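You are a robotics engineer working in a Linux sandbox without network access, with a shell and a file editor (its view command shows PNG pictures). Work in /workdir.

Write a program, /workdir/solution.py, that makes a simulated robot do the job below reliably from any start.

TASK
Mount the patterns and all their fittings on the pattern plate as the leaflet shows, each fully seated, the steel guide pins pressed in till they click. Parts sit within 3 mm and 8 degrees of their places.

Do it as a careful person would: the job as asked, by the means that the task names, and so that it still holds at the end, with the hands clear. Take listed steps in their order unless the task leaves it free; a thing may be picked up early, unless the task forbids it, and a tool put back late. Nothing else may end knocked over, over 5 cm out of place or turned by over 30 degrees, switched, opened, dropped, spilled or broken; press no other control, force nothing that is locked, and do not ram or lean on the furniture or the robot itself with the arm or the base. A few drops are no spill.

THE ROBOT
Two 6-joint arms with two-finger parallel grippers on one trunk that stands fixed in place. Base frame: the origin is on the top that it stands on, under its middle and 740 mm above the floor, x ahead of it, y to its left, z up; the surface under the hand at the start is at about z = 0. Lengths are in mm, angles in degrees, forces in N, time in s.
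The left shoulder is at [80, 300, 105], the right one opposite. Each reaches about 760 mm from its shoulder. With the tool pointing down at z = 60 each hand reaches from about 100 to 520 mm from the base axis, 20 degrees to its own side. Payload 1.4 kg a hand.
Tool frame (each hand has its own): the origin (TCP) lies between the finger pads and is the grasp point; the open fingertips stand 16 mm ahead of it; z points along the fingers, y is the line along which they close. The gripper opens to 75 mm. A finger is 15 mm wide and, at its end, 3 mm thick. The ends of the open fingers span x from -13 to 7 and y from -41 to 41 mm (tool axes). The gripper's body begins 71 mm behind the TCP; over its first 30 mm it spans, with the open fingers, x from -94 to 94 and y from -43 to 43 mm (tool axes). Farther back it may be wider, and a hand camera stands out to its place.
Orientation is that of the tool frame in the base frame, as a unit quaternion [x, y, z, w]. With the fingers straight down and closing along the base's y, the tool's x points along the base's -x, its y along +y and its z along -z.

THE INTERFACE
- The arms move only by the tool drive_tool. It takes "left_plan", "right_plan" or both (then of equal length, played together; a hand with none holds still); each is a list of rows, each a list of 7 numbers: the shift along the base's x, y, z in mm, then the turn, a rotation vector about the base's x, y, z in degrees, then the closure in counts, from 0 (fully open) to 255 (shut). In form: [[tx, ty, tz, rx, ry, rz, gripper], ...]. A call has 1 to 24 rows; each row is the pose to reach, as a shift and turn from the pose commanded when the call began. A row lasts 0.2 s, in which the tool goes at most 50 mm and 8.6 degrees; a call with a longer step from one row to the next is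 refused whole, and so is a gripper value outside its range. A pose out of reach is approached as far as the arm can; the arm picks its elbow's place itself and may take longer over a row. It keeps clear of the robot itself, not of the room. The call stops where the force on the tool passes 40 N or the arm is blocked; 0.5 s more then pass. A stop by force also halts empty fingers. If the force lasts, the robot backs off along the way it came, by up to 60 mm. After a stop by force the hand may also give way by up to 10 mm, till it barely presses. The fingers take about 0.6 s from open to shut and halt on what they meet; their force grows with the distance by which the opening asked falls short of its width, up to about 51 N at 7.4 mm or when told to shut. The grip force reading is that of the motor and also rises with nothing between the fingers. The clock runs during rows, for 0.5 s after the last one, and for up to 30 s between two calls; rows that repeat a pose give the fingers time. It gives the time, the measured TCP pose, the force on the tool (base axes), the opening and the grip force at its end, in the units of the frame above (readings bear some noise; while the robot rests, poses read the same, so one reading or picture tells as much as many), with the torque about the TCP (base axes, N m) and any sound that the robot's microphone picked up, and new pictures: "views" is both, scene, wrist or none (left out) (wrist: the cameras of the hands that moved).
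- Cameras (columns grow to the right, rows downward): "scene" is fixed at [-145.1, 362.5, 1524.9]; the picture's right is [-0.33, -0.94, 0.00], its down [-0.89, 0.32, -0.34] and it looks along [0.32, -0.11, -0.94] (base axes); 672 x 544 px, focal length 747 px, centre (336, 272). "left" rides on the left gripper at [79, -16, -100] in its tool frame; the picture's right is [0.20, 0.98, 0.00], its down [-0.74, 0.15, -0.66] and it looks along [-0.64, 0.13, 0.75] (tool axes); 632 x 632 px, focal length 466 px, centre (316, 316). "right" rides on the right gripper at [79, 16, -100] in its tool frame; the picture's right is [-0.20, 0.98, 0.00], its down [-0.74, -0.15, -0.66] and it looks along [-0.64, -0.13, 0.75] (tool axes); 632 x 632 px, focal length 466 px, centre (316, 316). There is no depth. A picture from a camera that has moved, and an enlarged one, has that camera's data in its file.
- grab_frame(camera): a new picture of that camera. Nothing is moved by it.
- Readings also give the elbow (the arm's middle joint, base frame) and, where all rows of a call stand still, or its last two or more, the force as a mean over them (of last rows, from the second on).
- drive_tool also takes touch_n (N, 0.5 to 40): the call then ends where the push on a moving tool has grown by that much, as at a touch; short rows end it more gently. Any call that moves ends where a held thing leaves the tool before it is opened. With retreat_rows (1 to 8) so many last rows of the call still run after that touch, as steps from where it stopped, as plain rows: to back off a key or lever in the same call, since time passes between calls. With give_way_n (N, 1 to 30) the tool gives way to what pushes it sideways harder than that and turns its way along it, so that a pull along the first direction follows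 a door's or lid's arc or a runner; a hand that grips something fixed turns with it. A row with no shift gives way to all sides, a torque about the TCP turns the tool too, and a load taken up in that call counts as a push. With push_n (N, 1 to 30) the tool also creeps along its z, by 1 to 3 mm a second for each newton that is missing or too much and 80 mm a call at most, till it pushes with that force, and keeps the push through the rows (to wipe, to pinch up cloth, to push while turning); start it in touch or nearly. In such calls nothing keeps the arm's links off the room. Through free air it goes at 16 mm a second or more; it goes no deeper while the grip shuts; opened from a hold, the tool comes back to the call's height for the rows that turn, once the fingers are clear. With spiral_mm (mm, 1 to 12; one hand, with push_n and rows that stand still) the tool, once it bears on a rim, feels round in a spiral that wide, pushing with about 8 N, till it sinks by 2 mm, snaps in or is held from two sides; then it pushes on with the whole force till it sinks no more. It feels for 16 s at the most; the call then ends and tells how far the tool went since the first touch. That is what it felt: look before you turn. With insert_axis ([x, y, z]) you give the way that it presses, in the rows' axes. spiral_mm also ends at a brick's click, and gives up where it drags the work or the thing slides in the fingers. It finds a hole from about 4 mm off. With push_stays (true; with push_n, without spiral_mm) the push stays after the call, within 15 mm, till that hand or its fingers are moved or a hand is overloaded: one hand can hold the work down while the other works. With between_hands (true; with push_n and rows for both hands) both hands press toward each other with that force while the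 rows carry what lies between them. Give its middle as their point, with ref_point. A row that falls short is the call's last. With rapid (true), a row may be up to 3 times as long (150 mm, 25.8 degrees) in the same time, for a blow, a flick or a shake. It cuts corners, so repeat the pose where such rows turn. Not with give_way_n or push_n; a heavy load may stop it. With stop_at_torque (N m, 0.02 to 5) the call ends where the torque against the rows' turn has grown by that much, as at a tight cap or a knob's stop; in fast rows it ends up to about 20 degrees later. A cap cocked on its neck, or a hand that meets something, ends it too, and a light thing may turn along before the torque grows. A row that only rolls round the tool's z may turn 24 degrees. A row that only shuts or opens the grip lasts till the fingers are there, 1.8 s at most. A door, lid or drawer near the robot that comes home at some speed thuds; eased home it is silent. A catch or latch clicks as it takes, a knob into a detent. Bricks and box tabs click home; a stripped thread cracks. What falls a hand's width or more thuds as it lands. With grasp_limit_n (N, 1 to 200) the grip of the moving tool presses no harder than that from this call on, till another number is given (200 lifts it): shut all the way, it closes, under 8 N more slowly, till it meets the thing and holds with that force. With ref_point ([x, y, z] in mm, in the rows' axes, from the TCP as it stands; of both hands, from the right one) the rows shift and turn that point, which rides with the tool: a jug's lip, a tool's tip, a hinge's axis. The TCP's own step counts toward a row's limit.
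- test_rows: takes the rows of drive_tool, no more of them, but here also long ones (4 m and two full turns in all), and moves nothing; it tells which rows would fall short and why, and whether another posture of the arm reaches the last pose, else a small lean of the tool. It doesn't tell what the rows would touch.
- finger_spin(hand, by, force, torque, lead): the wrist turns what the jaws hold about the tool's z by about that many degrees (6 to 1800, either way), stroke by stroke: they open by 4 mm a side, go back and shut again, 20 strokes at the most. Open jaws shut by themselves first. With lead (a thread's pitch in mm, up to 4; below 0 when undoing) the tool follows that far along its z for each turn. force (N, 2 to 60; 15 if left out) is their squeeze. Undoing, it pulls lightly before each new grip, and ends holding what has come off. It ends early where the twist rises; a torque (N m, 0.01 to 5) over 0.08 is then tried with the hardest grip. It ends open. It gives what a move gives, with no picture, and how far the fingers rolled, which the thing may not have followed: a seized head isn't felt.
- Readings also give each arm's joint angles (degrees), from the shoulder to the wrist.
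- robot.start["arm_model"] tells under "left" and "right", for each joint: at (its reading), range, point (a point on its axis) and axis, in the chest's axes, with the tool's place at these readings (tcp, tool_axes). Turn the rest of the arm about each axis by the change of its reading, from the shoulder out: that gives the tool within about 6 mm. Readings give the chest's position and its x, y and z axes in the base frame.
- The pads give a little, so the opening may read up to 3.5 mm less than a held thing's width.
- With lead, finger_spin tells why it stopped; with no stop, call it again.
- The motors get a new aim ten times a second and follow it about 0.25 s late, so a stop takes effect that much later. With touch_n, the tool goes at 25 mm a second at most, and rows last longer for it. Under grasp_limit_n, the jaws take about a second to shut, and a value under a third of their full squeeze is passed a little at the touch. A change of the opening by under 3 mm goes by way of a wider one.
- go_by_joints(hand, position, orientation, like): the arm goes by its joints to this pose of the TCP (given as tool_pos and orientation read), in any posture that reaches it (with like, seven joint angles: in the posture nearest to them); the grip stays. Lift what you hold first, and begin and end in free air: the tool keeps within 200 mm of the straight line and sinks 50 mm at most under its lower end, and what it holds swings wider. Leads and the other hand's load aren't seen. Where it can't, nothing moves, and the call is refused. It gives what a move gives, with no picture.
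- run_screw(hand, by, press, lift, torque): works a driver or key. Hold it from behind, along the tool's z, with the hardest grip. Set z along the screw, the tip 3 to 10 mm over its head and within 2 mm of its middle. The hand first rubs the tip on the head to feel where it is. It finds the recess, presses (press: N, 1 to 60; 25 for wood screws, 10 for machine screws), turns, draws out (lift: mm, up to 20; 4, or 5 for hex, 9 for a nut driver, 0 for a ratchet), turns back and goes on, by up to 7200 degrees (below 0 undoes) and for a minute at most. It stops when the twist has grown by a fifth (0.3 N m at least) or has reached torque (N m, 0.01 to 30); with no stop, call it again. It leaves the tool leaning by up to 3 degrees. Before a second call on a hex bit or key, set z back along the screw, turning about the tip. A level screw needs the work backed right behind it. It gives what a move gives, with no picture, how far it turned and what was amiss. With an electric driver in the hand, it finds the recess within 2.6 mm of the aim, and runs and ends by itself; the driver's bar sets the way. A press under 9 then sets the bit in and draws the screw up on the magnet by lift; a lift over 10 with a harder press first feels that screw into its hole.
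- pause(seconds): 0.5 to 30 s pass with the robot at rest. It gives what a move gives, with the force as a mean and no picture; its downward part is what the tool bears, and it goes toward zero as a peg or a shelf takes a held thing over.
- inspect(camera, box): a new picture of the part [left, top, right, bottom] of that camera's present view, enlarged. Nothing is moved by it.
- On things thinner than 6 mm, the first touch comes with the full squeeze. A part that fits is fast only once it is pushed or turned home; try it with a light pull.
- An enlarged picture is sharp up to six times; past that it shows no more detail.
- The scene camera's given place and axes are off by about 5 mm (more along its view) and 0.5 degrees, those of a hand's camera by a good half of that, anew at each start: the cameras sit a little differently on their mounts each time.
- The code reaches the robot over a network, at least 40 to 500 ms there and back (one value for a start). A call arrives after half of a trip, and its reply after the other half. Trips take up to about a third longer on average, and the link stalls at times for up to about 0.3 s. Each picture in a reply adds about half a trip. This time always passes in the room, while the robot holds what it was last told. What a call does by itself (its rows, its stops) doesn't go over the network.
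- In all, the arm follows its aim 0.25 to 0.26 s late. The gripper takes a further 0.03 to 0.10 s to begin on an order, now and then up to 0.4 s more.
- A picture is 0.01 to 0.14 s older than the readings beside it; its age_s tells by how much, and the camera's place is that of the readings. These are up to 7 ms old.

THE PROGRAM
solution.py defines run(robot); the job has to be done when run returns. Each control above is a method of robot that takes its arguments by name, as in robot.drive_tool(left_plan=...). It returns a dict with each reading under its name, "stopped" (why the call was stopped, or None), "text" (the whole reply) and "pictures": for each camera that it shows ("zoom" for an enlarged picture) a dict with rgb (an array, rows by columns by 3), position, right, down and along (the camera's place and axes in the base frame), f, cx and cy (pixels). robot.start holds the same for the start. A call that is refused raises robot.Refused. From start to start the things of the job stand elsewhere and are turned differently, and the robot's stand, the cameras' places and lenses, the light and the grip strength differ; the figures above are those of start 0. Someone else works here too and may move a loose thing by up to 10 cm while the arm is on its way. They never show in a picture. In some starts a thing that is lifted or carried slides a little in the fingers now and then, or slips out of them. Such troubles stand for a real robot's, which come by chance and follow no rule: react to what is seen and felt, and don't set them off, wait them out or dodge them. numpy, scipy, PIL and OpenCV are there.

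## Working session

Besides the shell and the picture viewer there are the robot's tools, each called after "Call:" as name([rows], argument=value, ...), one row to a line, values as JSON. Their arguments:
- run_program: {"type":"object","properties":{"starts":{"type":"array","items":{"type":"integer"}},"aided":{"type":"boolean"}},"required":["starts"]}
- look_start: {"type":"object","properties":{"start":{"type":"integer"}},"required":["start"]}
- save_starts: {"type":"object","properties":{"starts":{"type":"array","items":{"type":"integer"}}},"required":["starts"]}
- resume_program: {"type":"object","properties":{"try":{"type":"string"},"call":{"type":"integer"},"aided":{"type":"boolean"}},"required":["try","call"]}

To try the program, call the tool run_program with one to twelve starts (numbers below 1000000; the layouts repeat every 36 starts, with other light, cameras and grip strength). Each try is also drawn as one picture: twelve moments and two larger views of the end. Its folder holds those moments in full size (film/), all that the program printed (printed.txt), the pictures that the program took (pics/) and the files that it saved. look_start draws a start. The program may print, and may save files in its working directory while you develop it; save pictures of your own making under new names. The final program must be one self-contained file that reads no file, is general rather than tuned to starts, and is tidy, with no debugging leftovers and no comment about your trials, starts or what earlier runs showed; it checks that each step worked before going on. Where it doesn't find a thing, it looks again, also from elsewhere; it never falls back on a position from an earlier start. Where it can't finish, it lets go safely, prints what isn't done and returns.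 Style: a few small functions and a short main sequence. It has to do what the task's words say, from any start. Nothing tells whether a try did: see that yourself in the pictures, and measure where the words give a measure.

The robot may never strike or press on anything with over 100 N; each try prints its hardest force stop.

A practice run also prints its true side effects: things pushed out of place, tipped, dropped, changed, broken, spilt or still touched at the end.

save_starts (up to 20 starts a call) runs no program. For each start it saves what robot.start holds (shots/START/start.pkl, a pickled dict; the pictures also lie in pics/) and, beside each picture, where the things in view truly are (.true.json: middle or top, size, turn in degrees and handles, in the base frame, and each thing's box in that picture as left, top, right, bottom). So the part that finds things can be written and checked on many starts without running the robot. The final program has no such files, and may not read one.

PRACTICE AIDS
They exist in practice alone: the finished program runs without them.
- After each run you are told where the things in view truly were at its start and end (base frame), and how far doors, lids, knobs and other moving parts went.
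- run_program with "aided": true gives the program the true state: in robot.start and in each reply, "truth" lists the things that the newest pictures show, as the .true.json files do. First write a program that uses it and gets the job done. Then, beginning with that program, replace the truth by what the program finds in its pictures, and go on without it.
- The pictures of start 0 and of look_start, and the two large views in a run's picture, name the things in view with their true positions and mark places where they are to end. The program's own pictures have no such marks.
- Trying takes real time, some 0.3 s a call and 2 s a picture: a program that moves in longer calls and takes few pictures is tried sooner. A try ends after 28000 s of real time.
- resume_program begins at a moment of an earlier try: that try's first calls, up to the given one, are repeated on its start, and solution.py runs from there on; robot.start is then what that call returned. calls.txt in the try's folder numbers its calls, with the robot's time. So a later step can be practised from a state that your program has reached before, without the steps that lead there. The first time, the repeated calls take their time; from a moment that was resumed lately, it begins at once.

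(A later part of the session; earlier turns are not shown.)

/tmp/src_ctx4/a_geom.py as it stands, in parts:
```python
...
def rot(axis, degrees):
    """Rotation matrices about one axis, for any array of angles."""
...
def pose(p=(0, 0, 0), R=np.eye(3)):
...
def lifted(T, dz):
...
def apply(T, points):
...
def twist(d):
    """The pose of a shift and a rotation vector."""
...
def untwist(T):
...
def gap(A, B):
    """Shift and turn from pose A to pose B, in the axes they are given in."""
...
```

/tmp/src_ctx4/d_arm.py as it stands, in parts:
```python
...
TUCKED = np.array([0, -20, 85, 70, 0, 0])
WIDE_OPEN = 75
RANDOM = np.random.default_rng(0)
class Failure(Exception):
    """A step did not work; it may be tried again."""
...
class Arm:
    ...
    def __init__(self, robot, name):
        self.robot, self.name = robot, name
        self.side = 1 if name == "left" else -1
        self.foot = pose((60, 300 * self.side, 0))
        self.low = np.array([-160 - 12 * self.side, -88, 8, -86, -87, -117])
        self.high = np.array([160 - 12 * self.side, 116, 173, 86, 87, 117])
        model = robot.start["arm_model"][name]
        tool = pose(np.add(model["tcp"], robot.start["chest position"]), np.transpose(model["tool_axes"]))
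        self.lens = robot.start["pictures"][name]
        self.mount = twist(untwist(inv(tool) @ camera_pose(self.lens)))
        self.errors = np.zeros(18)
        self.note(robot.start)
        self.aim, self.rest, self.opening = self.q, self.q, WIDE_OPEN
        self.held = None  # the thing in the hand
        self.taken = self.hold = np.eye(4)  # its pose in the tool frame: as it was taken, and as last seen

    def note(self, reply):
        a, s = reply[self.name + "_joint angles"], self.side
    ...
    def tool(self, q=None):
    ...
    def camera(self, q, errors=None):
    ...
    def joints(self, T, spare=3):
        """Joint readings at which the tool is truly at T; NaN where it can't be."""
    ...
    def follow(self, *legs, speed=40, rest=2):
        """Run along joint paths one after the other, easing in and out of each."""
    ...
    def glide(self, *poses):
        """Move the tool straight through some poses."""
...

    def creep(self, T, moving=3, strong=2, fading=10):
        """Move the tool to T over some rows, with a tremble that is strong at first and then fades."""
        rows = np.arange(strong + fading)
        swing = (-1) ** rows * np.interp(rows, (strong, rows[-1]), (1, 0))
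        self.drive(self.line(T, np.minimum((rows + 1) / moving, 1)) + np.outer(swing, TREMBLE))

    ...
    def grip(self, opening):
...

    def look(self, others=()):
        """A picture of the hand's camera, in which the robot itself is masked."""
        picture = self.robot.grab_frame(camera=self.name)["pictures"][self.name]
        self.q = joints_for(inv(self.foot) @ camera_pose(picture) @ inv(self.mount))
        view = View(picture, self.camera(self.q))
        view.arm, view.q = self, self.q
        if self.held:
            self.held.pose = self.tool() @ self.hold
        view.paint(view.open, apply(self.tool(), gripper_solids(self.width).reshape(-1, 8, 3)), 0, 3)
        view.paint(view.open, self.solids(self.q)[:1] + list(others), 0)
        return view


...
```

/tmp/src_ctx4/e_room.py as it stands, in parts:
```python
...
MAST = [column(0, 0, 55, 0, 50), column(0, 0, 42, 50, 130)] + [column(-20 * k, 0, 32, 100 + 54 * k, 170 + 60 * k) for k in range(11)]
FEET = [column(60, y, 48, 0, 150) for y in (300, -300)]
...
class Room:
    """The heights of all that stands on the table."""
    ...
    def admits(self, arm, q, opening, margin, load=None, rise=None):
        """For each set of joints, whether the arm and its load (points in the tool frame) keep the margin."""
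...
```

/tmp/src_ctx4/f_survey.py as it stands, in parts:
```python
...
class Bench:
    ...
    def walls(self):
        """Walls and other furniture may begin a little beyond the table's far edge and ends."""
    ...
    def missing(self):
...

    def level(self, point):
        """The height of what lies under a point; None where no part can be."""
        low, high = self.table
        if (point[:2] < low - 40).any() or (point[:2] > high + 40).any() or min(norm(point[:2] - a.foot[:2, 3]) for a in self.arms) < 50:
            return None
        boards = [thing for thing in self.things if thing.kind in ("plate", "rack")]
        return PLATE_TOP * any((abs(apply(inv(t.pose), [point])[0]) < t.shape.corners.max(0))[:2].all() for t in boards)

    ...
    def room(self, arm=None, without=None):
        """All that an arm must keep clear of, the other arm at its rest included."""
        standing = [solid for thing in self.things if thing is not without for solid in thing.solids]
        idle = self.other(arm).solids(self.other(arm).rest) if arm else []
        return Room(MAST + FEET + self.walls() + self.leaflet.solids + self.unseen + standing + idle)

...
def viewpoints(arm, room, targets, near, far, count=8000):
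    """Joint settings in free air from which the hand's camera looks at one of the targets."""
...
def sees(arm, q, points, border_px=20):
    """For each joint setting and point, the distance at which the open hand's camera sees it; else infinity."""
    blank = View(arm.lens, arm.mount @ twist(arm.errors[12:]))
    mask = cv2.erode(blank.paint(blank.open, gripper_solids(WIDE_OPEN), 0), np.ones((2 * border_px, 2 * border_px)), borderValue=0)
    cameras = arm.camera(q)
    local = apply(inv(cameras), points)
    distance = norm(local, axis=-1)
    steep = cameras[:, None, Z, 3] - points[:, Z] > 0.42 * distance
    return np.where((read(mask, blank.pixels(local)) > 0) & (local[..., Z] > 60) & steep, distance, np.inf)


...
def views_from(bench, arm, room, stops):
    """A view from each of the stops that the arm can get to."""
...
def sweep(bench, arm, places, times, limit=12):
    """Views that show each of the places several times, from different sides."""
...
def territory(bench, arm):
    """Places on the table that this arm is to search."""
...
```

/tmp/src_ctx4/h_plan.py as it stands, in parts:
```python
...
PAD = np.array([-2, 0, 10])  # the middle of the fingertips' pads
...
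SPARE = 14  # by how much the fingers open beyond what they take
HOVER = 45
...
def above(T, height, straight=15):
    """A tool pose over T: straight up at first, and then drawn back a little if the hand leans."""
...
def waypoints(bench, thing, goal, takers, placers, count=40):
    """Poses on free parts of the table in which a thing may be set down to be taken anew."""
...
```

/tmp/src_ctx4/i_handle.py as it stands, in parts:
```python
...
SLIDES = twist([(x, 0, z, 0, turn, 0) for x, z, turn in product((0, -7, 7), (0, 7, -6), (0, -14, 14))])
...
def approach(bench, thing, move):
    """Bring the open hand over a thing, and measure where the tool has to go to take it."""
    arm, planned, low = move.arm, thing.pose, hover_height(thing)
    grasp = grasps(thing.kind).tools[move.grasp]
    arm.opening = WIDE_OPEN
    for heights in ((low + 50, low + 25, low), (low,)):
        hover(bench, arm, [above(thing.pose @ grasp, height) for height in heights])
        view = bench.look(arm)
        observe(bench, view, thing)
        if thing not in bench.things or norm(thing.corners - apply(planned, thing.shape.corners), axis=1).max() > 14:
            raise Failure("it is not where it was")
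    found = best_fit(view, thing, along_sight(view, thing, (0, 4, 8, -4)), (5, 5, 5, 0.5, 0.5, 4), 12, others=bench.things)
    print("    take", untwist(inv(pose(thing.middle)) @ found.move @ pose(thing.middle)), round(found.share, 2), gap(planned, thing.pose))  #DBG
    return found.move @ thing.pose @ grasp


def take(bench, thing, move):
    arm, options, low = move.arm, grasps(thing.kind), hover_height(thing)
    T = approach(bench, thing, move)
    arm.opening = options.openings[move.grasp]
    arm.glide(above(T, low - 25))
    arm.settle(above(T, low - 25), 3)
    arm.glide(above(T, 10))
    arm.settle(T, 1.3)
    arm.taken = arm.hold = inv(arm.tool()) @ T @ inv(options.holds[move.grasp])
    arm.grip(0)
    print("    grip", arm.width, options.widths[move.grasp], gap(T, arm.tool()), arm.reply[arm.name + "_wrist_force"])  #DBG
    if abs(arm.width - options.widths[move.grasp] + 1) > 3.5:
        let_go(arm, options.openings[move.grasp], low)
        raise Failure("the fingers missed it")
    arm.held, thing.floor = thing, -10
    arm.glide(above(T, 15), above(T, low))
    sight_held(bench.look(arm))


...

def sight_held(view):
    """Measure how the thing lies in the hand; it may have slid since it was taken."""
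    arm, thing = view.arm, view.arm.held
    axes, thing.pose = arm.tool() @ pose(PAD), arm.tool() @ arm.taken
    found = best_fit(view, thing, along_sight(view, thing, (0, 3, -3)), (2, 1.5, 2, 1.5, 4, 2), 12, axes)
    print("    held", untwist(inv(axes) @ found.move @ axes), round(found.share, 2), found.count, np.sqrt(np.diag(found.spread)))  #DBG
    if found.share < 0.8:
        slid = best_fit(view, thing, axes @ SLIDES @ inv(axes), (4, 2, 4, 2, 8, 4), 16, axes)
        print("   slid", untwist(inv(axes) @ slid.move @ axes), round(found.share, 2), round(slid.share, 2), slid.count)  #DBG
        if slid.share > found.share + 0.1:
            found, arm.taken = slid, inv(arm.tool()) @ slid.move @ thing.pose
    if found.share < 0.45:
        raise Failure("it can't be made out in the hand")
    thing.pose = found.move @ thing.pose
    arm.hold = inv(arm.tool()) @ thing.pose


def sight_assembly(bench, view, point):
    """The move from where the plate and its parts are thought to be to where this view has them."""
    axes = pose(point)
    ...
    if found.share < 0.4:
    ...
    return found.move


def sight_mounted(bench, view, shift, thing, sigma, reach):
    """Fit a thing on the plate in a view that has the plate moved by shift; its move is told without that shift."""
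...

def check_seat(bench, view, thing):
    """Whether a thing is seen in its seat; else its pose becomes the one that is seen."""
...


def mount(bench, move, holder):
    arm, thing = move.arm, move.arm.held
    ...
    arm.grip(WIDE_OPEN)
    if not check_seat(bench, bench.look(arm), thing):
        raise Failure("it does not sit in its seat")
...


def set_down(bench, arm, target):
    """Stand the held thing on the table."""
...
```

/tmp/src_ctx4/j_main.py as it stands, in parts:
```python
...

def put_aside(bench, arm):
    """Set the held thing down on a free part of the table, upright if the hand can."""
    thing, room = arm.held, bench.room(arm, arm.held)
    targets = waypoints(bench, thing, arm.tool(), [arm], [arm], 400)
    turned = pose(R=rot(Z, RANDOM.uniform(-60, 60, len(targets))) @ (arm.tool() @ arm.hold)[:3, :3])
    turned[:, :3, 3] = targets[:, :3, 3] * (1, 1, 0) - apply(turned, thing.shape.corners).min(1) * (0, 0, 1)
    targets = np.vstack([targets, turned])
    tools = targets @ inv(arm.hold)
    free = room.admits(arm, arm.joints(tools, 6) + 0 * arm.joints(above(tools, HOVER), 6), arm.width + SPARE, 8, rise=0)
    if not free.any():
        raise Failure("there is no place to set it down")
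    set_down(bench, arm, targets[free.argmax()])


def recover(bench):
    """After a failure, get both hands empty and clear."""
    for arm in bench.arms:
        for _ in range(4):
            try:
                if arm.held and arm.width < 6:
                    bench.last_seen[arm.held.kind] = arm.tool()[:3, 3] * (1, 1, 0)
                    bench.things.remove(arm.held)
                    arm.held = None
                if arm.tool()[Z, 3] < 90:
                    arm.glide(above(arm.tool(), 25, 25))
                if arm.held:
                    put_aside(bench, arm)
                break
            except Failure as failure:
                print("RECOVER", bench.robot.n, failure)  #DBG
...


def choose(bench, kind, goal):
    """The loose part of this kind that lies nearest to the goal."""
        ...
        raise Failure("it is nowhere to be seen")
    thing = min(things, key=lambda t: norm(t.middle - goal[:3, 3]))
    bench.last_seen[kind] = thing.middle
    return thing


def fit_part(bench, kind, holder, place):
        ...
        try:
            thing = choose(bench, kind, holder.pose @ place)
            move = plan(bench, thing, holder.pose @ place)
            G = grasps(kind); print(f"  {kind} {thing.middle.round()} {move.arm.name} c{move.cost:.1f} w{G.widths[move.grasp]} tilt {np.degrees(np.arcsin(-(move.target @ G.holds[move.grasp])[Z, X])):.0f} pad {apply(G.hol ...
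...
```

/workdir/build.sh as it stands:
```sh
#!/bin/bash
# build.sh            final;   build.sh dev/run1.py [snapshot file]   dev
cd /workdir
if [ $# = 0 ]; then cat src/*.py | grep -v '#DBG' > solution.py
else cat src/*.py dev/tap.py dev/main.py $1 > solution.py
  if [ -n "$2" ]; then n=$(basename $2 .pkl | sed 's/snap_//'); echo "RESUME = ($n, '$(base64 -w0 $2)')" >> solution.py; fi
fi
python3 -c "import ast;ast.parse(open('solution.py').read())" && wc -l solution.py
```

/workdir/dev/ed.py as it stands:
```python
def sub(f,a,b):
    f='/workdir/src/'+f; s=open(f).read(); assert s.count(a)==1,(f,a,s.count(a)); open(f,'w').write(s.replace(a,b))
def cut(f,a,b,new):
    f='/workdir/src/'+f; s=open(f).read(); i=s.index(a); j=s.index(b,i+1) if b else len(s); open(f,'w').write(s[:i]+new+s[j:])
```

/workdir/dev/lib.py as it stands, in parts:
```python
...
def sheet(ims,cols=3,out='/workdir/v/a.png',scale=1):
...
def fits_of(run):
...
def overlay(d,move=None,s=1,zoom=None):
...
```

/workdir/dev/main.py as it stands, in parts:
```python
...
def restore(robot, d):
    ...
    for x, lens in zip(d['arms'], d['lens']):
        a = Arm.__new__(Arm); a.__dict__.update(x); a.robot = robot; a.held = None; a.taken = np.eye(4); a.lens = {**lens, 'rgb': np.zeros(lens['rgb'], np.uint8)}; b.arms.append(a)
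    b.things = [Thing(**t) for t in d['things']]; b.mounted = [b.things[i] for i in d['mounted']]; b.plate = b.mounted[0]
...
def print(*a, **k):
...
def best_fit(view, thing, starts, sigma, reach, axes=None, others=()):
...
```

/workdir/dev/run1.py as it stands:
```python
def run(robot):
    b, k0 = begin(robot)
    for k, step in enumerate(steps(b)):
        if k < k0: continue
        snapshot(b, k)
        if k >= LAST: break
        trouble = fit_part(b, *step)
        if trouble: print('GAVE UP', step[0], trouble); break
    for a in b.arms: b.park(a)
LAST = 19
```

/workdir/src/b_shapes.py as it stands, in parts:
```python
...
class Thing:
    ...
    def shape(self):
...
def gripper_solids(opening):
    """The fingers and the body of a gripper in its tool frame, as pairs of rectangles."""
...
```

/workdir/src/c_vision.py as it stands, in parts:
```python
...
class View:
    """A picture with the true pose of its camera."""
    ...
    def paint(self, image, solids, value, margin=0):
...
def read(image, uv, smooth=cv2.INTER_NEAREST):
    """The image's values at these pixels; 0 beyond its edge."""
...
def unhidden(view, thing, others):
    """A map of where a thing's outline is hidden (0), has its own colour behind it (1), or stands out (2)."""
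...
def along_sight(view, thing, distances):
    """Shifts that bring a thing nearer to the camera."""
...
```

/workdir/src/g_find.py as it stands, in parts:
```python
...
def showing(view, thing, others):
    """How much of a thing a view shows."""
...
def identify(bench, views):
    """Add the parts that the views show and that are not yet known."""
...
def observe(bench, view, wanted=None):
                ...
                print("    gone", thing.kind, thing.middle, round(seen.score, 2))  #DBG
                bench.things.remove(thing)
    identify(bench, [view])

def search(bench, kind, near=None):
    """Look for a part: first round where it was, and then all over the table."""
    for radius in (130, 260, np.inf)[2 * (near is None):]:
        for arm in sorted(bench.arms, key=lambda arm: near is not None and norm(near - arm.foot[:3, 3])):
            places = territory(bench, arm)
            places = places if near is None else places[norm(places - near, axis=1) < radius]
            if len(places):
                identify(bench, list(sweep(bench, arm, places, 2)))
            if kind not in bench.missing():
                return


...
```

```bash
cd /workdir && python3 - <<'E'
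exec(open('dev/ed.py').read())
cut('i_handle.py','def sight_held(','def sight_assembly(','''def sight_held(bench, view):
    """Measure how the thing lies in the hand; it may have slid since it was taken."""
    arm, thing = view.arm, view.arm.held
    axes, thing.pose = arm.tool() @ pose(PAD), arm.tool() @ arm.taken
    found = best_fit(view, thing, along_sight(view, thing, (0, 3, -3)), (2, 1.5, 2, 1.5, 4, 2), 12, axes, bench.things)
    print("    held", untwist(inv(axes) @ found.move @ axes), found.count, found.misses)  #DBG
    if found.misses > 5 + found.count / 6:
        slid = best_fit(view, thing, axes @ SLIDES @ inv(axes), (4, 2, 4, 2, 8, 4), 16, axes, bench.things)
        print("   slid?", bench.robot.n, untwist(inv(axes) @ slid.move @ axes), found.count, found.misses, slid.count, slid.misses)  #DBG
        if slid.share > max(found.share + 0.15, 0.7) and slid.count > found.count + 6:
            found, arm.taken, arm.proof = slid, inv(arm.tool()) @ slid.move @ thing.pose, 0
    if found.share > 0.55 and found.count > 0.7 * arm.proof:
        arm.hold, arm.proof = inv(arm.tool()) @ found.move @ thing.pose, max(found.count, arm.proof)
    thing.pose = arm.tool() @ arm.hold
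    return found.misses < 15 + 2 * found.count


''')
sub('i_handle.py','''    arm.held, thing.floor = thing, -10
    arm.glide(above(T, 15), above(T, low))
    sight_held(bench.look(arm))''','''    arm.held, arm.proof, thing.floor = thing, 0, -10
    arm.glide(above(T, 15), above(T, low))
    sight_held(bench, bench.look(arm))''')
sub('i_handle.py','''    sight_held(view)
    shift''','''    if not sight_held(bench, view):
        raise Failure("it can't be made out in the hand")
    shift''')
sub('i_handle.py','''    sight_held(bench.look(arm))
    T = target''','''    sight_held(bench, bench.look(arm))
    T = target''')
sub('i_handle.py','''    print("    take", untwist(inv(pose(thing.middle)) @ found.move @ pose(thing.middle)), round(found.share, 2), gap(planned, thing.pose))  #DBG
''','''    print("    take", untwist(inv(pose(thing.middle)) @ found.move @ pose(thing.middle)), round(found.share, 2), gap(planned, thing.pose))  #DBG
    if found.share < 0.4:
        bench.things.remove(thing)
        raise Failure("it can't be made out")
''')
sub('d_arm.py','''as it was taken, and as last seen
''','''as it was taken, and as last seen
        self.proof = 0  # on how many points of its outline that rests
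''')
sub('d_arm.py','''    def creep(''','''    def withdraw(self):
        """Lift the tool a little: straight up where the arm can, else by folding it."""
        try:
            self.glide(lifted(self.tool(), 30))
        except Failure:
            self.follow(self.q + (TUCKED - self.q) * (0, 0.12, 0.04, 0.06, 0, 0))

    def creep(''')
cut('j_main.py','def put_aside(','def choose(','''def put_aside(bench, arm):
    """Set the held thing down on a free part of the table, upright if the hand can."""
    thing, room = arm.held, bench.room(arm, arm.held)
    targets = waypoints(bench, thing, arm.tool(), [arm], [arm], 400)
    turned = pose(R=rot(Z, RANDOM.uniform(-60, 60, len(targets))) @ (arm.tool() @ arm.hold)[:3, :3])
    turned[:, :3, 3] = targets[:, :3, 3] * (1, 1, 0) - apply(turned, thing.shape.corners).min(1) * (0, 0, 1)
    targets = np.vstack([targets, turned])
    low, high = (arm.joints(above(targets @ inv(arm.hold), height), 6) for height in (6, HOVER))
    free = room.admits(arm, low + 0 * high, arm.width + SPARE, 8, rise=0)
    if not free.any():
        raise Failure("there is no place to set it down")
    set_down(bench, arm, targets[free.argmax()])


def free_hands(bench):
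    """Get both hands empty and clear of everything."""
    for arm in bench.arms:
        if arm.held and arm.width < 6:
            bench.forget(arm.held, arm.tool()[:3, 3])
            arm.held = None
        if not arm.held and arm.opening < arm.width + 6:
            arm.grip(min(arm.width + SPARE, WIDE_OPEN))
        if arm.tool()[Z, 3] < 75:
            arm.withdraw()
        if arm.held:
            put_aside(bench, arm)


''')
sub('j_main.py','''        try:
            thing = choose(''','''        try:
            free_hands(bench)
            thing = choose(''')
sub('j_main.py','''            recover(bench)
''','')
sub('j_main.py','''    thing = min(things, key=lambda t: norm(t.middle - goal[:3, 3]))
    bench.last_seen[kind] = thing.middle
    return thing
''','''    return min(things, key=lambda t: norm(t.middle - goal[:3, 3]))
''')
sub('f_survey.py','''    def level(''','''    def forget(self, thing, point):
        """Strike a thing from the list; it is to be sought round the point."""
        self.things.remove(thing)
        self.last_seen[thing.kind] = point * (1, 1, 0)

    def level(''')
sub('i_handle.py','''        bench.things.remove(thing)
        raise Failure("it can't be made out")''','''        bench.forget(thing, thing.middle)
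        raise Failure("it can't be made out")''')
sub('g_find.py','bench.things.remove(thing)','bench.forget(thing, thing.middle)')
sub('g_find.py','''    for radius in (130, 260, np.inf)[2 * (near is None):]:
        for arm in sorted(bench.arms, key=lambda arm: near is not None and norm(near - arm.foot[:3, 3])):
            places = territory(bench, arm)
            places = places if near is None else places[norm(places - near, axis=1) < radius]
            if len(places):
                identify(bench, list(sweep(bench, arm, places, 2)))
            if kind not in bench.missing():
                return
''','''    arms = sorted(bench.arms, key=lambda arm: near is not None and norm(near - arm.foot[:3, 3]))
    for radius, arm in product((130, 260, np.inf)[2 * (near is None):], arms):
        places = territory(bench, arm)
        places = places if near is None else places[norm(places - near, axis=1) < radius]
        if len(places) and kind in bench.missing():
            identify(bench, list(sweep(bench, arm, places, 2)))
''')
sub('f_survey.py','''        return Room(MAST + FEET + self.walls() + self.leaflet.solids + self.unseen + standing + idle)''','''        return Room(MAST + FEET + self.walls() + self.leaflet.solids + self.unseen + standing + idle)''')
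E
sed -i 's/a.taken = np.eye(4);/a.taken = np.eye(4); a.proof = 0;/' dev/main.py
./build.sh dev/run1.py runs/025_start0/snap_466.pkl
```

```text
1699 solution.py
```

Call:
resume_program(try="025_start0", call=466)

```text
start 0: the program ran to its end; ended at 1495 s after 272 calls; force stops 0; side effects: none; picture: runs/026_start0/film.png
truly, at the start (base frame, mm): flange pattern middle [271.0, 380.0, 17.0], turned 100.0 degrees; wheel pattern middle [398.0, 654.0, 16.0], turned 43.0 degrees; bearing pattern middle [381.0, 383.0, 25.0], turned 74.0 degrees; lever pattern middle [616.0, 411.0, 16.0], turned 152.0 degrees; sprue base middle [509.0, 19.0, 13.0], turned 135.0 degrees; runner bar middle [224.0, 547.0, 12.0], turned 110.0 degrees; runner bar middle [496.0, 494.0, 12.0], turned -180.0 degrees; gate block middle [289.0, -127.0, 9.0], turned -97.0 degrees; gate block middle [131.0, 3.0, 9.0], turned -137.0 degrees; gate block middle [601.0, -269.0, 9.0], turned -162.0 degrees; gate block middle [187.0, 21.0, 9.0], turned 173.0 degrees; core print middle [366.0, -368.0, 16.0], turned -62.0 degrees; core print middle [129.0, -93.0, 16.0], turned -13.0 degrees; core print middle [398.0, -123.0, 16.0], turned -45.0 degrees; riser pin middle [568.0, -170.0, 31.0], turned -110.0 degrees; riser pin middle [543.0, -409.0, 31.0], turned -20.0 degrees
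truly, at the end (base frame, mm): flange pattern middle [412.0, 198.0, 31.0], turned 89.0 degrees; wheel pattern middle [414.0, 42.0, 30.0], turned -50.0 degrees; bearing pattern middle [295.0, 199.0, 39.0], turned -90.0 degrees; lever pattern middle [291.0, 20.0, 30.0], turned -91.0 degrees; sprue base middle [350.0, 119.0, 27.0], turned -167.0 degrees; runner bar middle [350.0, 25.0, 26.0], turned -90.0 degrees; runner bar middle [350.0, 214.0, 26.0], turned 90.0 degrees; gate block middle [289.0, -127.0, 9.0], turned -97.0 degrees; gate block middle [359.0, 359.0, 9.0], turned -82.0 degrees; gate block middle [601.0, -269.0, 9.0], turned -162.0 degrees; gate block middle [327.0, 198.0, 23.0], turned -90.0 degrees; core print middle [366.0, -368.0, 16.0], turned -62.0 degrees; core print middle [129.0, -93.0, 16.0], turned -13.0 degrees; core print middle [398.0, -123.0, 16.0], turned -45.0 degrees; riser pin middle [568.0, -170.0, 31.0], turned -110.0 degrees; riser pin middle [543.0, -409.0, 31.0], turned -20.0 degrees
FAILURE 495 gate block it does not sit in its seat
FAILURE 501 gate block it can't be made out
FAILURE 655 gate block it does not go into its seat
FAILURE 725 gate block it does not sit in its seat
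FAILURE 727 gate block no hand can take it
FAILURE 729 gate block no hand can take it
FAILURE 731 gate block no hand can take it
FAILURE 733 gate block no hand can take it
FAILURE 735 gate block no hand can take it
FAILURE 737 gate block no hand can take it
GAVE UP gate block no hand can take it
```

```bash
cd /workdir && grep -v "^      settle" runs/026_start0/dbg.txt | cut -c1-190 | head -90
```

```text
  gate block [189.  16.   9.] left c3.8 w18.0 tilt 0 pad [-0. -4. 12.] final True [334. 190.] call 468
    take [ 0.  -0.2 -1.8  0.  -0.  -0.1] 0.78 [ 0.4 -1.4  0.   0.   0.  -0.2]
    grip 17.3 18.0 [-0.3  1.1  0.   0.2  0.2  0. ] [-0.4, 0.4, 0.1]
    held [-0.5  0.   0.8  0.2  1.1 -0.4] 31 0
    held [ 0.2  0.1 -0.1  0.1 -0.6 -0.2] 7 3
    plate [ 0.6  2.1  0.7 -0.3 -0.1 -0.2] 0.73 272 [0.1 0.1 0.1 0.1 0.1 0. ]
    held [-0.  -0.  -0.  -0.1  0.   0.2] 10 0
    plate [ 1.   1.6  0.1 -0.3 -0.2 -0.5] 0.92 272 [0.1 0.  0.1 0.1 0.1 0. ]
   peck 489 20 (0, 0) [ 0.5 -0.  22.1] [ 1.3 -0.5  3.1] [ 1.3 -0.4  0.5 -0.  -0.2 -0. ] [0.5, -1.6, 2.1] []
    plate [ 0.2  1.9  0.5 -0.5 -0.3 -0.5] 0.75 274 [0.1 0.  0.1 0.1 0.1 0. ]
   check gate block [-0.2 -1.  -1.2  0.   0.1  0. ] -1.2 0.0 0
FAILURE 495 gate block it does not sit in its seat
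  gate block [334. 189.  22.] left c7.6 w18.0 tilt 0 pad [-0. -4. 16.] final True [334. 190.] call 497
    take [ 0.5  1.3 -0.8 -0.   0.  -0.5] 0.0 [0. 0. 0. 0. 0. 0.]
FAILURE 501 gate block it can't be made out
  gate block [133.  -1.   9.] left c3.8 w18.0 tilt 0 pad [ 0.  4. 12.] final True [334. 190.] call 587
    take [ 0.  -0.  -1.1 -0.1  0.1  0. ] 0.99 [ 1.2 -0.7  0.   0.   0.   0.2]
    grip 16.7 18.0 [ 0.8 -0.1  0.1 -0.2  0.   0.1] [0.0, 0.4, 0.2]
    held [-0.3  0.7 -0.2 -0.   0.6 -0.3] 32 0
    held [-0.3  0.7 -0.1  0.   0.7 -0.1] 6 3
    plate [ 0.4  1.8  0.9 -0.4 -0.4 -0.3] 0.8 284 [0.1 0.  0.1 0.1 0.1 0. ]
    held [-0.1 -0.  -0.1 -0.2 -0.1  0.3] 10 0
    plate [ 0.4  1.4  0.5 -0.3 -0.4 -0.6] 0.86 255 [0.1 0.  0.1 0.1 0.1 0. ]
   peck 609 20 (0, 0) [-0.7  0.2 22.9] [ 0.5 -0.2 15.5] [ 0.3 -0.4 15.2 -0.6 -0.8  0.1] [-0.1, 0.9, 10.3] []
    held [-0.1 -0.  -0.1 -0.2 -0.1  0.3] 10 0
    plate [ 0.2  1.4  0.5 -0.4 -0.6 -0.7] 0.77 229 [0.1 0.  0.1 0.1 0.1 0.1]
   peck 616 20 (0, 0) [ 0.6 -0.2 22.5] [ 0.8 -0.2 15.5] [ 0.3 -0.5 15.2 -0.7 -0.9  0. ] [-1.4, 0.7, 11.9] []
    held [-0.1 -0.  -0.1 -0.1 -0.1  0.3] 9 0
    plate [ 0.1  1.5  0.7 -0.4 -0.7 -0.7] 0.77 231 [0.1 0.  0.1 0.1 0.1 0.1]
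   peck 623 20 (1.2, 0) [ 0.8  0.6 23.1] [ 0.5  0.2 15.2] [ 0.2  0.1 15.1 -0.5 -1.   0.1] [1.9, -0.1, 12.8] []
    held [-0.1 -0.  -0.1 -0.2 -0.1  0.4] 10 0
    plate [ 0.7  1.7  0.5 -0.3 -0.5 -0.6] 0.84 250 [0.1 0.  0.1 0.1 0.1 0.1]
   peck 629 20 (-1.2, 0) [-0.   0.2 22.6] [ 0.5 -0.3 15.7] [ 0.5 -0.2 15.5 -0.7 -0.8  0.2] [0.4, -0.2, 11.7] []
    held [-0.1 -0.  -0.1 -0.1 -0.1  0.3] 9 0
    plate [ 0.3  1.6  0.6 -0.3 -0.6 -0.5] 0.8 237 [0.1 0.  0.1 0.  0.1 0.1]
   peck 635 20 (0, 1) [-0.  -0.1 23. ] [ 0.6 -0.1 15.3] [ 0.3 -0.5 15.  -0.6 -0.8  0. ] [0.6, 1.2, 11.1] []
    held [-0.1 -0.  -0.1 -0.2 -0.1  0.3] 9 1
    plate [ 0.5  1.3  0.2 -0.4 -0.5 -0.6] 0.84 250 [0.1 0.  0.1 0.1 0.1 0.1]
   peck 641 20 (0, -1) [-0.3  0.2 22. ] [-0.5  0.2 15.8] [-0.6 -0.1 15.7 -0.4 -0.9 -0.1] [0.3, 0.9, 11.0] []
    held [-0.1 -0.  -0.1 -0.1 -0.1  0.2] 9 0
    plate [ 0.   1.4  0.6 -0.4 -0.6 -0.7] 0.79 234 [0.1 0.  0.1 0.1 0.1 0.1]
   peck 647 20 (2.4, 0) [ 0.4 -0.3 23.4] [ 0.3 -0.5 15.7] [ 0.4 -0.4 15.4 -0.4 -0.7 -0. ] [-1.5, 0.2, 10.6] []
    held [-0.1 -0.  -0.1 -0.1 -0.1  0.2] 9 0
    plate [ 0.4  1.8  0.5 -0.4 -0.6 -0.6] 0.79 242 [0.1 0.  0.1 0.1 0.1 0. ]
   peck 654 20 (-2.4, 0) [ 0.4  0.4 21.9] [ 0.3 -0.8 15.7] [ 0.5 -0.6 15.4 -0.5 -0.8 -0. ] [0.3, 0.8, 11.4] []
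FAILURE 655 gate block it does not go into its seat
    held [-1.5  0.4  1.4 -0.1 -1.   0. ] 31 0
      down 0 [-1.4 -0.2  1.4 -0.1  0.   0.1] [-0.4, 0.5, 0.2]
      down -4 [-0.1  0.1 -1.4 -0.1  0.   0.1] [0.2, 0.2, 0.6]
    new gate block [334.3 191.2  29. ] 0.7 1.0
  gate block [334. 191.  29.] left c5.6 w18.0 tilt 0 pad [ 0.  2. 16.] final True [334. 190.] call 692
    take [ 1.2 -1.  -2.9  0.1 -0.  -0.2] 1.0 [0. 0. 0. 0. 0. 0.]
    grip 17.0 18.0 [0.1 0.5 0.6 0.1 0.2 0.1] [0.2, 0.7, 0.2]
    held [-1.   0.4 -0.5 -0.1 -1.   0.1] 4 6
   slid? 705 [-0.1  0.5  4.7 -0.9  2.3  0.4] 4 6 28 0
    held [ 0.1  0.4  0.1  0.7 -0.5  0.2] 10 0
    plate [-0.3  1.8  1.  -0.5 -0.3 -0.3] 0.77 270 [0.1 0.  0.1 0.1 0.1 0. ]
    held [ 0.2  0.1 -0.2 -0.  -0.1  0.6] 11 0
    plate [ 0.2  1.2  0.6 -0.4 -0.7 -0.7] 0.78 254 [0.1 0.  0.1 0.1 0.1 0. ]
   peck 713 20 (0, 0) [-0.4  0.6 22.6] [-0.7 -1.  14.4] [-0.7 -0.9 14.1 -0.4 -0.6 -0.2] [-0.6, 0.7, 10.9] []
    held [ 0.   0.   0.  -0.2  0.   0.3] 11 0
    plate [ 0.3  1.2  0.5 -0.4 -0.5 -0.5] 0.78 251 [0.1 0.  0.1 0.1 0.1 0. ]
   peck 719 20 (0, 0) [-0.1 -0.  22.3] [ 1.4 -0.3  2.4] [ 1.3  0.  -1.5  0.3 -0.1  0.3] [1.1, 0.3, 1.0] []
    plate [-0.1  1.7  0.6 -0.5 -0.4 -0.4] 0.73 268 [0.1 0.  0.1 0.1 0.1 0. ]
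   check gate block [ 0.2 -0.3 -1.2  0.2  0.1  0. ] -1.2 0.0 0
FAILURE 725 gate block it does not sit in its seat
FAILURE 727 gate block no hand can take it
FAILURE 729 gate block no hand can take it
FAILURE 731 gate block no hand can take it
FAILURE 733 gate block no hand can take it
FAILURE 735 gate block no hand can take it
FAILURE 737 gate block no hand can take it
GAVE UP gate block no hand can take it
```

```bash
cd /workdir && python3 - <<'E'
exec(open('dev/ed.py').read())
cut('i_handle.py','def check_seat(','def mount(','''def close_views(bench, arm, thing, count=3):
    """Views of a thing: from where the hand is, and then from places that show it well."""
    yield bench.look(arm)
    room = bench.room(arm)
    stops = viewpoints(arm, room, [thing.middle], 170, 280, 3000)
    stops = stops[np.argsort(norm(stops - arm.q, axis=1))[:40]]
    worth = [showing(arm.blank_view(q), thing, bench.things) for q in stops]
    yield from views_from(bench, arm, room, stops[np.argsort(worth)[::-1][:count]])


def check_seat(bench, arm, thing):
    """Whether a thing is seen in its seat; else its pose becomes the one that is seen."""
    for view in close_views(bench, arm, thing):
        found = sight_mounted(bench, view, sight_assembly(bench, view, thing.middle), thing, (3, 3, 3, 2, 2, 2), 16)
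        off = apply(found.move, thing.corners) - thing.corners
        print("   check", bench.robot.n, thing.kind, untwist(inv(pose(thing.middle)) @ found.move @ pose(thing.middle)), off[:, Z].max().round(1), found.count, found.misses)  #DBG
        if found.count > 12 and found.share > 0.5 and off[:, Z].max() < 3 and norm(off.mean(0)[:2]) < 4:
            return True
    thing.pose = found.move @ thing.pose
    return False


''')
sub('i_handle.py','check_seat(bench, bench.look(arm), thing)','check_seat(bench, arm, thing)')
sub('d_arm.py','''    def look(self, others=()):''','''    def blank_view(self, q):
        """What the open hand's camera would have before it with these joints, but for the picture."""
        view = View(self.lens, self.camera(q))
        view.paint(view.open, apply(self.tool(q), gripper_solids(WIDE_OPEN).reshape(-1, 8, 3)), 0)
        return view

    def look(self, others=()):''')
sub('f_survey.py','''    blank = View(arm.lens, arm.mount @ twist(arm.errors[12:]))
    mask = cv2.erode(blank.paint(blank.open, gripper_solids(WIDE_OPEN), 0), np.ones((2 * border_px, 2 * border_px)), borderValue=0)
''','''    blank = arm.blank_view(arm.q)
    mask = cv2.erode(blank.open, np.ones((2 * border_px, 2 * border_px)), borderValue=0)
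''')
sub('d_arm.py','apply(self.tool(q), gripper_solids(WIDE_OPEN).reshape(-1, 8, 3))','apply(self.tool(q), gripper_solids(WIDE_OPEN))')
sub('d_arm.py','apply(self.tool(), gripper_solids(self.width).reshape(-1, 8, 3))','apply(self.tool(), gripper_solids(self.width))')
E
python3 - <<'E'
exec(open('/workdir/dev/lib.py').read())
print(gripper_solids(30).shape, apply(np.eye(4),gripper_solids(30)).shape)
E
./build.sh dev/run1.py runs/025_start0/snap_466.pkl
```

```text
(5, 2, 4, 3) (5, 2, 4, 3)
1716 solution.py
```

Call:
resume_program(try="025_start0", call=466)

```text
start 0: the program ran to its end; ended at 1045 s after 65 calls; force stops 0; side effects: none; picture: runs/027_start0/film.png
truly, at the start (base frame, mm): flange pattern middle [271.0, 380.0, 17.0], turned 100.0 degrees; wheel pattern middle [398.0, 654.0, 16.0], turned 43.0 degrees; bearing pattern middle [381.0, 383.0, 25.0], turned 74.0 degrees; lever pattern middle [616.0, 411.0, 16.0], turned 152.0 degrees; sprue base middle [509.0, 19.0, 13.0], turned 135.0 degrees; runner bar middle [224.0, 547.0, 12.0], turned 110.0 degrees; runner bar middle [496.0, 494.0, 12.0], turned -180.0 degrees; gate block middle [289.0, -127.0, 9.0], turned -97.0 degrees; gate block middle [131.0, 3.0, 9.0], turned -137.0 degrees; gate block middle [601.0, -269.0, 9.0], turned -162.0 degrees; gate block middle [187.0, 21.0, 9.0], turned 173.0 degrees; core print middle [366.0, -368.0, 16.0], turned -62.0 degrees; core print middle [129.0, -93.0, 16.0], turned -13.0 degrees; core print middle [398.0, -123.0, 16.0], turned -45.0 degrees; riser pin middle [568.0, -170.0, 31.0], turned -110.0 degrees; riser pin middle [543.0, -409.0, 31.0], turned -20.0 degrees
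truly, at the end (base frame, mm): flange pattern middle [412.0, 198.0, 31.0], turned 89.0 degrees; wheel pattern middle [414.0, 42.0, 30.0], turned -50.0 degrees; bearing pattern middle [295.0, 199.0, 39.0], turned -90.0 degrees; lever pattern middle [291.0, 20.0, 30.0], turned -91.0 degrees; sprue base middle [350.0, 119.0, 27.0], turned -167.0 degrees; runner bar middle [350.0, 25.0, 26.0], turned -90.0 degrees; runner bar middle [350.0, 214.0, 26.0], turned 90.0 degrees; gate block middle [289.0, -127.0, 9.0], turned -97.0 degrees; gate block middle [131.0, 3.0, 9.0], turned -137.0 degrees; gate block middle [601.0, -269.0, 9.0], turned -162.0 degrees; gate block middle [326.0, 198.0, 23.0], turned -91.0 degrees; core print middle [366.0, -368.0, 16.0], turned -62.0 degrees; core print middle [129.0, -93.0, 16.0], turned -13.0 degrees; core print middle [398.0, -123.0, 16.0], turned -45.0 degrees; riser pin middle [568.0, -170.0, 31.0], turned -110.0 degrees; riser pin middle [543.0, -409.0, 31.0], turned -20.0 degrees
FAILURE 512 gate block it does not sit in its seat
FAILURE 514 gate block no hand can take it
FAILURE 516 gate block no hand can take it
FAILURE 518 gate block no hand can take it
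FAILURE 520 gate block no hand can take it
FAILURE 522 gate block no hand can take it
FAILURE 524 gate block no hand can take it
FAILURE 526 gate block no hand can take it
FAILURE 528 gate block no hand can take it
FAILURE 530 gate block no hand can take it
GAVE UP gate block no hand can take it
```

```bash
cd /workdir && grep -v "^      settle" runs/027_start0/dbg.txt | cut -c1-190 | head -22; python3 - <<'E'
exec(open('/workdir/dev/lib.py').read())
F=[d for d in fits_of('027_start0') if d['who']=='sight_mounted']
ims=[]
for d in F:
    ims.append(overlay(d,s=3,zoom=80))
    m=unhidden(d['view'],d['things'][0],d['others']); v=d['view']; o=v.open; v.open=(m==2).astype(np.uint8); ims.append(overlay(d,s=3,zoom=80))
sheet(ims[::2]+ims[1::2],4,scale=.78)
E
```

```text
  gate block [189.  16.   9.] left c3.8 w18.0 tilt 0 pad [-0. -4. 12.] final True [334. 190.] call 468
    take [ 0.  -0.2 -1.8 -0.  -0.1 -0. ] 0.76 [ 0.  -1.6  0.   0.   0.   0.1]
    grip 16.9 18.0 [-0.   0.5  0.6  0.1 -0.1  0. ] [0.3, 0.8, -0.3]
    held [-0.5  0.1  1.5  0.  -0.5 -0.1] 32 0
    held [ 0.8 -0.3 -0.9  0.1  1.  -0.1] 7 2
    plate [ 0.3  2.3  0.8 -0.3 -0.  -0.1] 0.69 261 [0.1 0.  0.1 0.1 0.1 0. ]
    held [ 0.1  0.   0.1 -0.3  0.1  0.5] 10 0
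    plate [-0.1  1.4  0.4 -0.4 -0.5 -0.6] 0.8 241 [0.1 0.  0.1 0.1 0.1 0. ]
   peck 488 20 (0, 0) [-0.3  0.1 21.8] [ 0.5 -1.1 12.1] [ 0.2 -0.9 11.9 -0.3 -0.9  0. ] [-0.6, 0.1, 7.7] []
    held [ 0.2  0.   0.2 -0.2  0.1  0.4] 10 0
    plate [ 0.   2.1  0.6 -0.4 -0.6 -0.5] 0.78 238 [0.1 0.  0.1 0.1 0.1 0. ]
   peck 494 20 (0, 0) [-0.5 -0.2 22. ] [ 0.6 -0.9 11.7] [ 0.4 -0.8 11.6 -0.4 -0.8  0.3] [0.0, 0.3, 8.3] []
    held [ 0.1  0.   0.1 -0.3  0.1  0.5] 10 0
    plate [ 0.2  1.5  0.2 -0.4 -0.6 -0.6] 0.82 242 [0.1 0.  0.1 0.1 0.1 0. ]
   peck 500 20 (1.2, 0) [-0.3 -0.2 22.3] [ 0.7 -0.5  1.8] [ 0.9  0.2 -1.2  0.1 -0.2 -0.1] [-0.3, 0.2, 1.0] []
    plate [-0.3  2.4  0.9 -0.5 -0.3 -0.3] 0.74 272 [0.1 0.  0.1 0.1 0.1 0. ]
   check 506 gate block [-0.3 -0.9 -1.4  0.4  0.1 -0.3] -1.4 0 0
    plate [-0.2  2.  -0.2  0.1 -0.5  0. ] 0.79 302 [0.1 0.  0.1 0.1 0.1 0. ]
   check 508 gate block [-1.5 -0.7 -0.3  0.3  0.   0.1] -0.3 12 0
    plate [-1.5  0.7  1.1  0.3  0.2 -0. ] 0.7 316 [0.1 0.  0.1 0.1 0.1 0. ]
   check 510 gate block [-1.3  0.1 -0.3 -0.1 -0.  -0.4] -0.3 12 1
    plate [ 0.6  1.6 -0.5 -0.1 -0.7  0. ] 0.8 293 [0.1 0.1 0.1 0.1 0.1 0. ]
```

View /workdir/v/a.png

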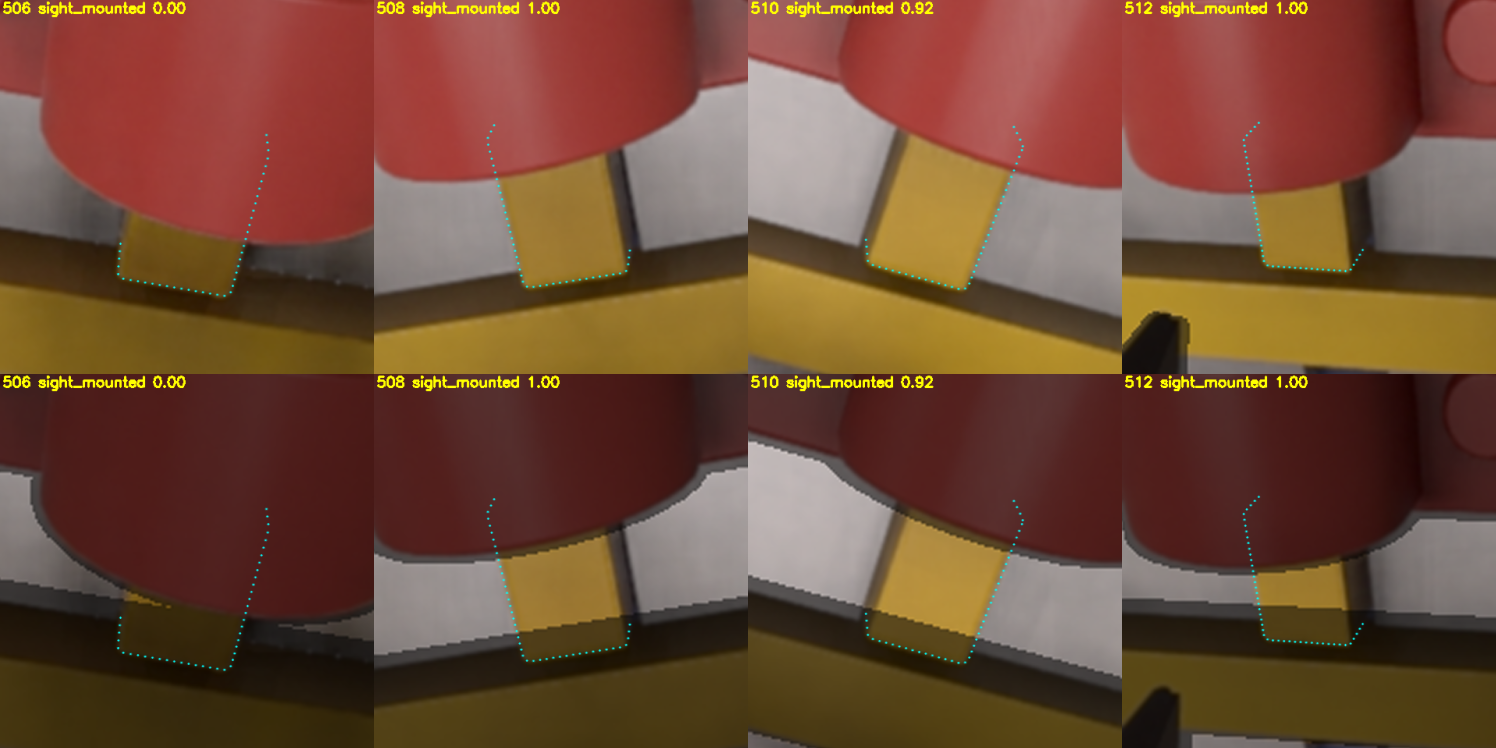

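```bash
cd /workdir && python3 - <<'E'
exec(open('dev/ed.py').read())
sub('i_handle.py','if found.count > 12 and found.share > 0.5','if found.count > 7 and found.share > 0.5')
E
./build.sh dev/run1.py runs/025_start0/snap_466.pkl
```

```text
1716 solution.py
```

Call:
resume_program(try="025_start0", call=466)

```text
start 0: the program ran to its end; ended at 1554 s after 329 calls; force stops 0; side effects: none; picture: runs/028_start0/film.png
truly, at the start (base frame, mm): flange pattern middle [271.0, 380.0, 17.0], turned 100.0 degrees; wheel pattern middle [398.0, 654.0, 16.0], turned 43.0 degrees; bearing pattern middle [381.0, 383.0, 25.0], turned 74.0 degrees; lever pattern middle [616.0, 411.0, 16.0], turned 152.0 degrees; sprue base middle [509.0, 19.0, 13.0], turned 135.0 degrees; runner bar middle [224.0, 547.0, 12.0], turned 110.0 degrees; runner bar middle [496.0, 494.0, 12.0], turned -180.0 degrees; gate block middle [289.0, -127.0, 9.0], turned -97.0 degrees; gate block middle [131.0, 3.0, 9.0], turned -137.0 degrees; gate block middle [601.0, -269.0, 9.0], turned -162.0 degrees; gate block middle [187.0, 21.0, 9.0], turned 173.0 degrees; core print middle [366.0, -368.0, 16.0], turned -62.0 degrees; core print middle [129.0, -93.0, 16.0], turned -13.0 degrees; core print middle [398.0, -123.0, 16.0], turned -45.0 degrees; riser pin middle [568.0, -170.0, 31.0], turned -110.0 degrees; riser pin middle [543.0, -409.0, 31.0], turned -20.0 degrees
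truly, at the end (base frame, mm): flange pattern middle [412.0, 198.0, 31.0], turned 90.0 degrees; wheel pattern middle [414.0, 42.0, 30.0], turned -51.0 degrees; bearing pattern middle [295.0, 199.0, 39.0], turned -90.0 degrees; lever pattern middle [291.0, 19.0, 30.0], turned -90.0 degrees; sprue base middle [350.0, 120.0, 27.0], turned -167.0 degrees; runner bar middle [349.0, 25.0, 26.0], turned -90.0 degrees; runner bar middle [349.0, 214.0, 26.0], turned 90.0 degrees; gate block middle [327.0, 42.0, 23.0], turned -91.0 degrees; gate block middle [373.0, 198.0, 23.0], turned -89.0 degrees; gate block middle [372.0, 42.0, 23.0], turned -89.0 degrees; gate block middle [327.0, 197.0, 23.0], turned -91.0 degrees; core print middle [291.0, 42.0, 50.0], turned 12.0 degrees; core print middle [414.0, 41.0, 50.0], turned -120.0 degrees; core print middle [412.0, 198.0, 53.0], turned -30.0 degrees; riser pin middle [568.0, -170.0, 31.0], turned -110.0 degrees; riser pin middle [543.0, -409.0, 31.0], turned -20.0 degrees
FAILURE 772 sprue pin it does not sit in its seat
FAILURE 778 sprue pin it is not where it was
FAILURE 780 sprue pin no hand can take it
FAILURE 782 sprue pin no hand can take it
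FAILURE 784 sprue pin no hand can take it
FAILURE 786 sprue pin no hand can take it
FAILURE 788 sprue pin no hand can take it
FAILURE 790 sprue pin no hand can take it
FAILURE 792 sprue pin no hand can take it
FAILURE 794 sprue pin no hand can take it
GAVE UP sprue pin no hand can take it
```

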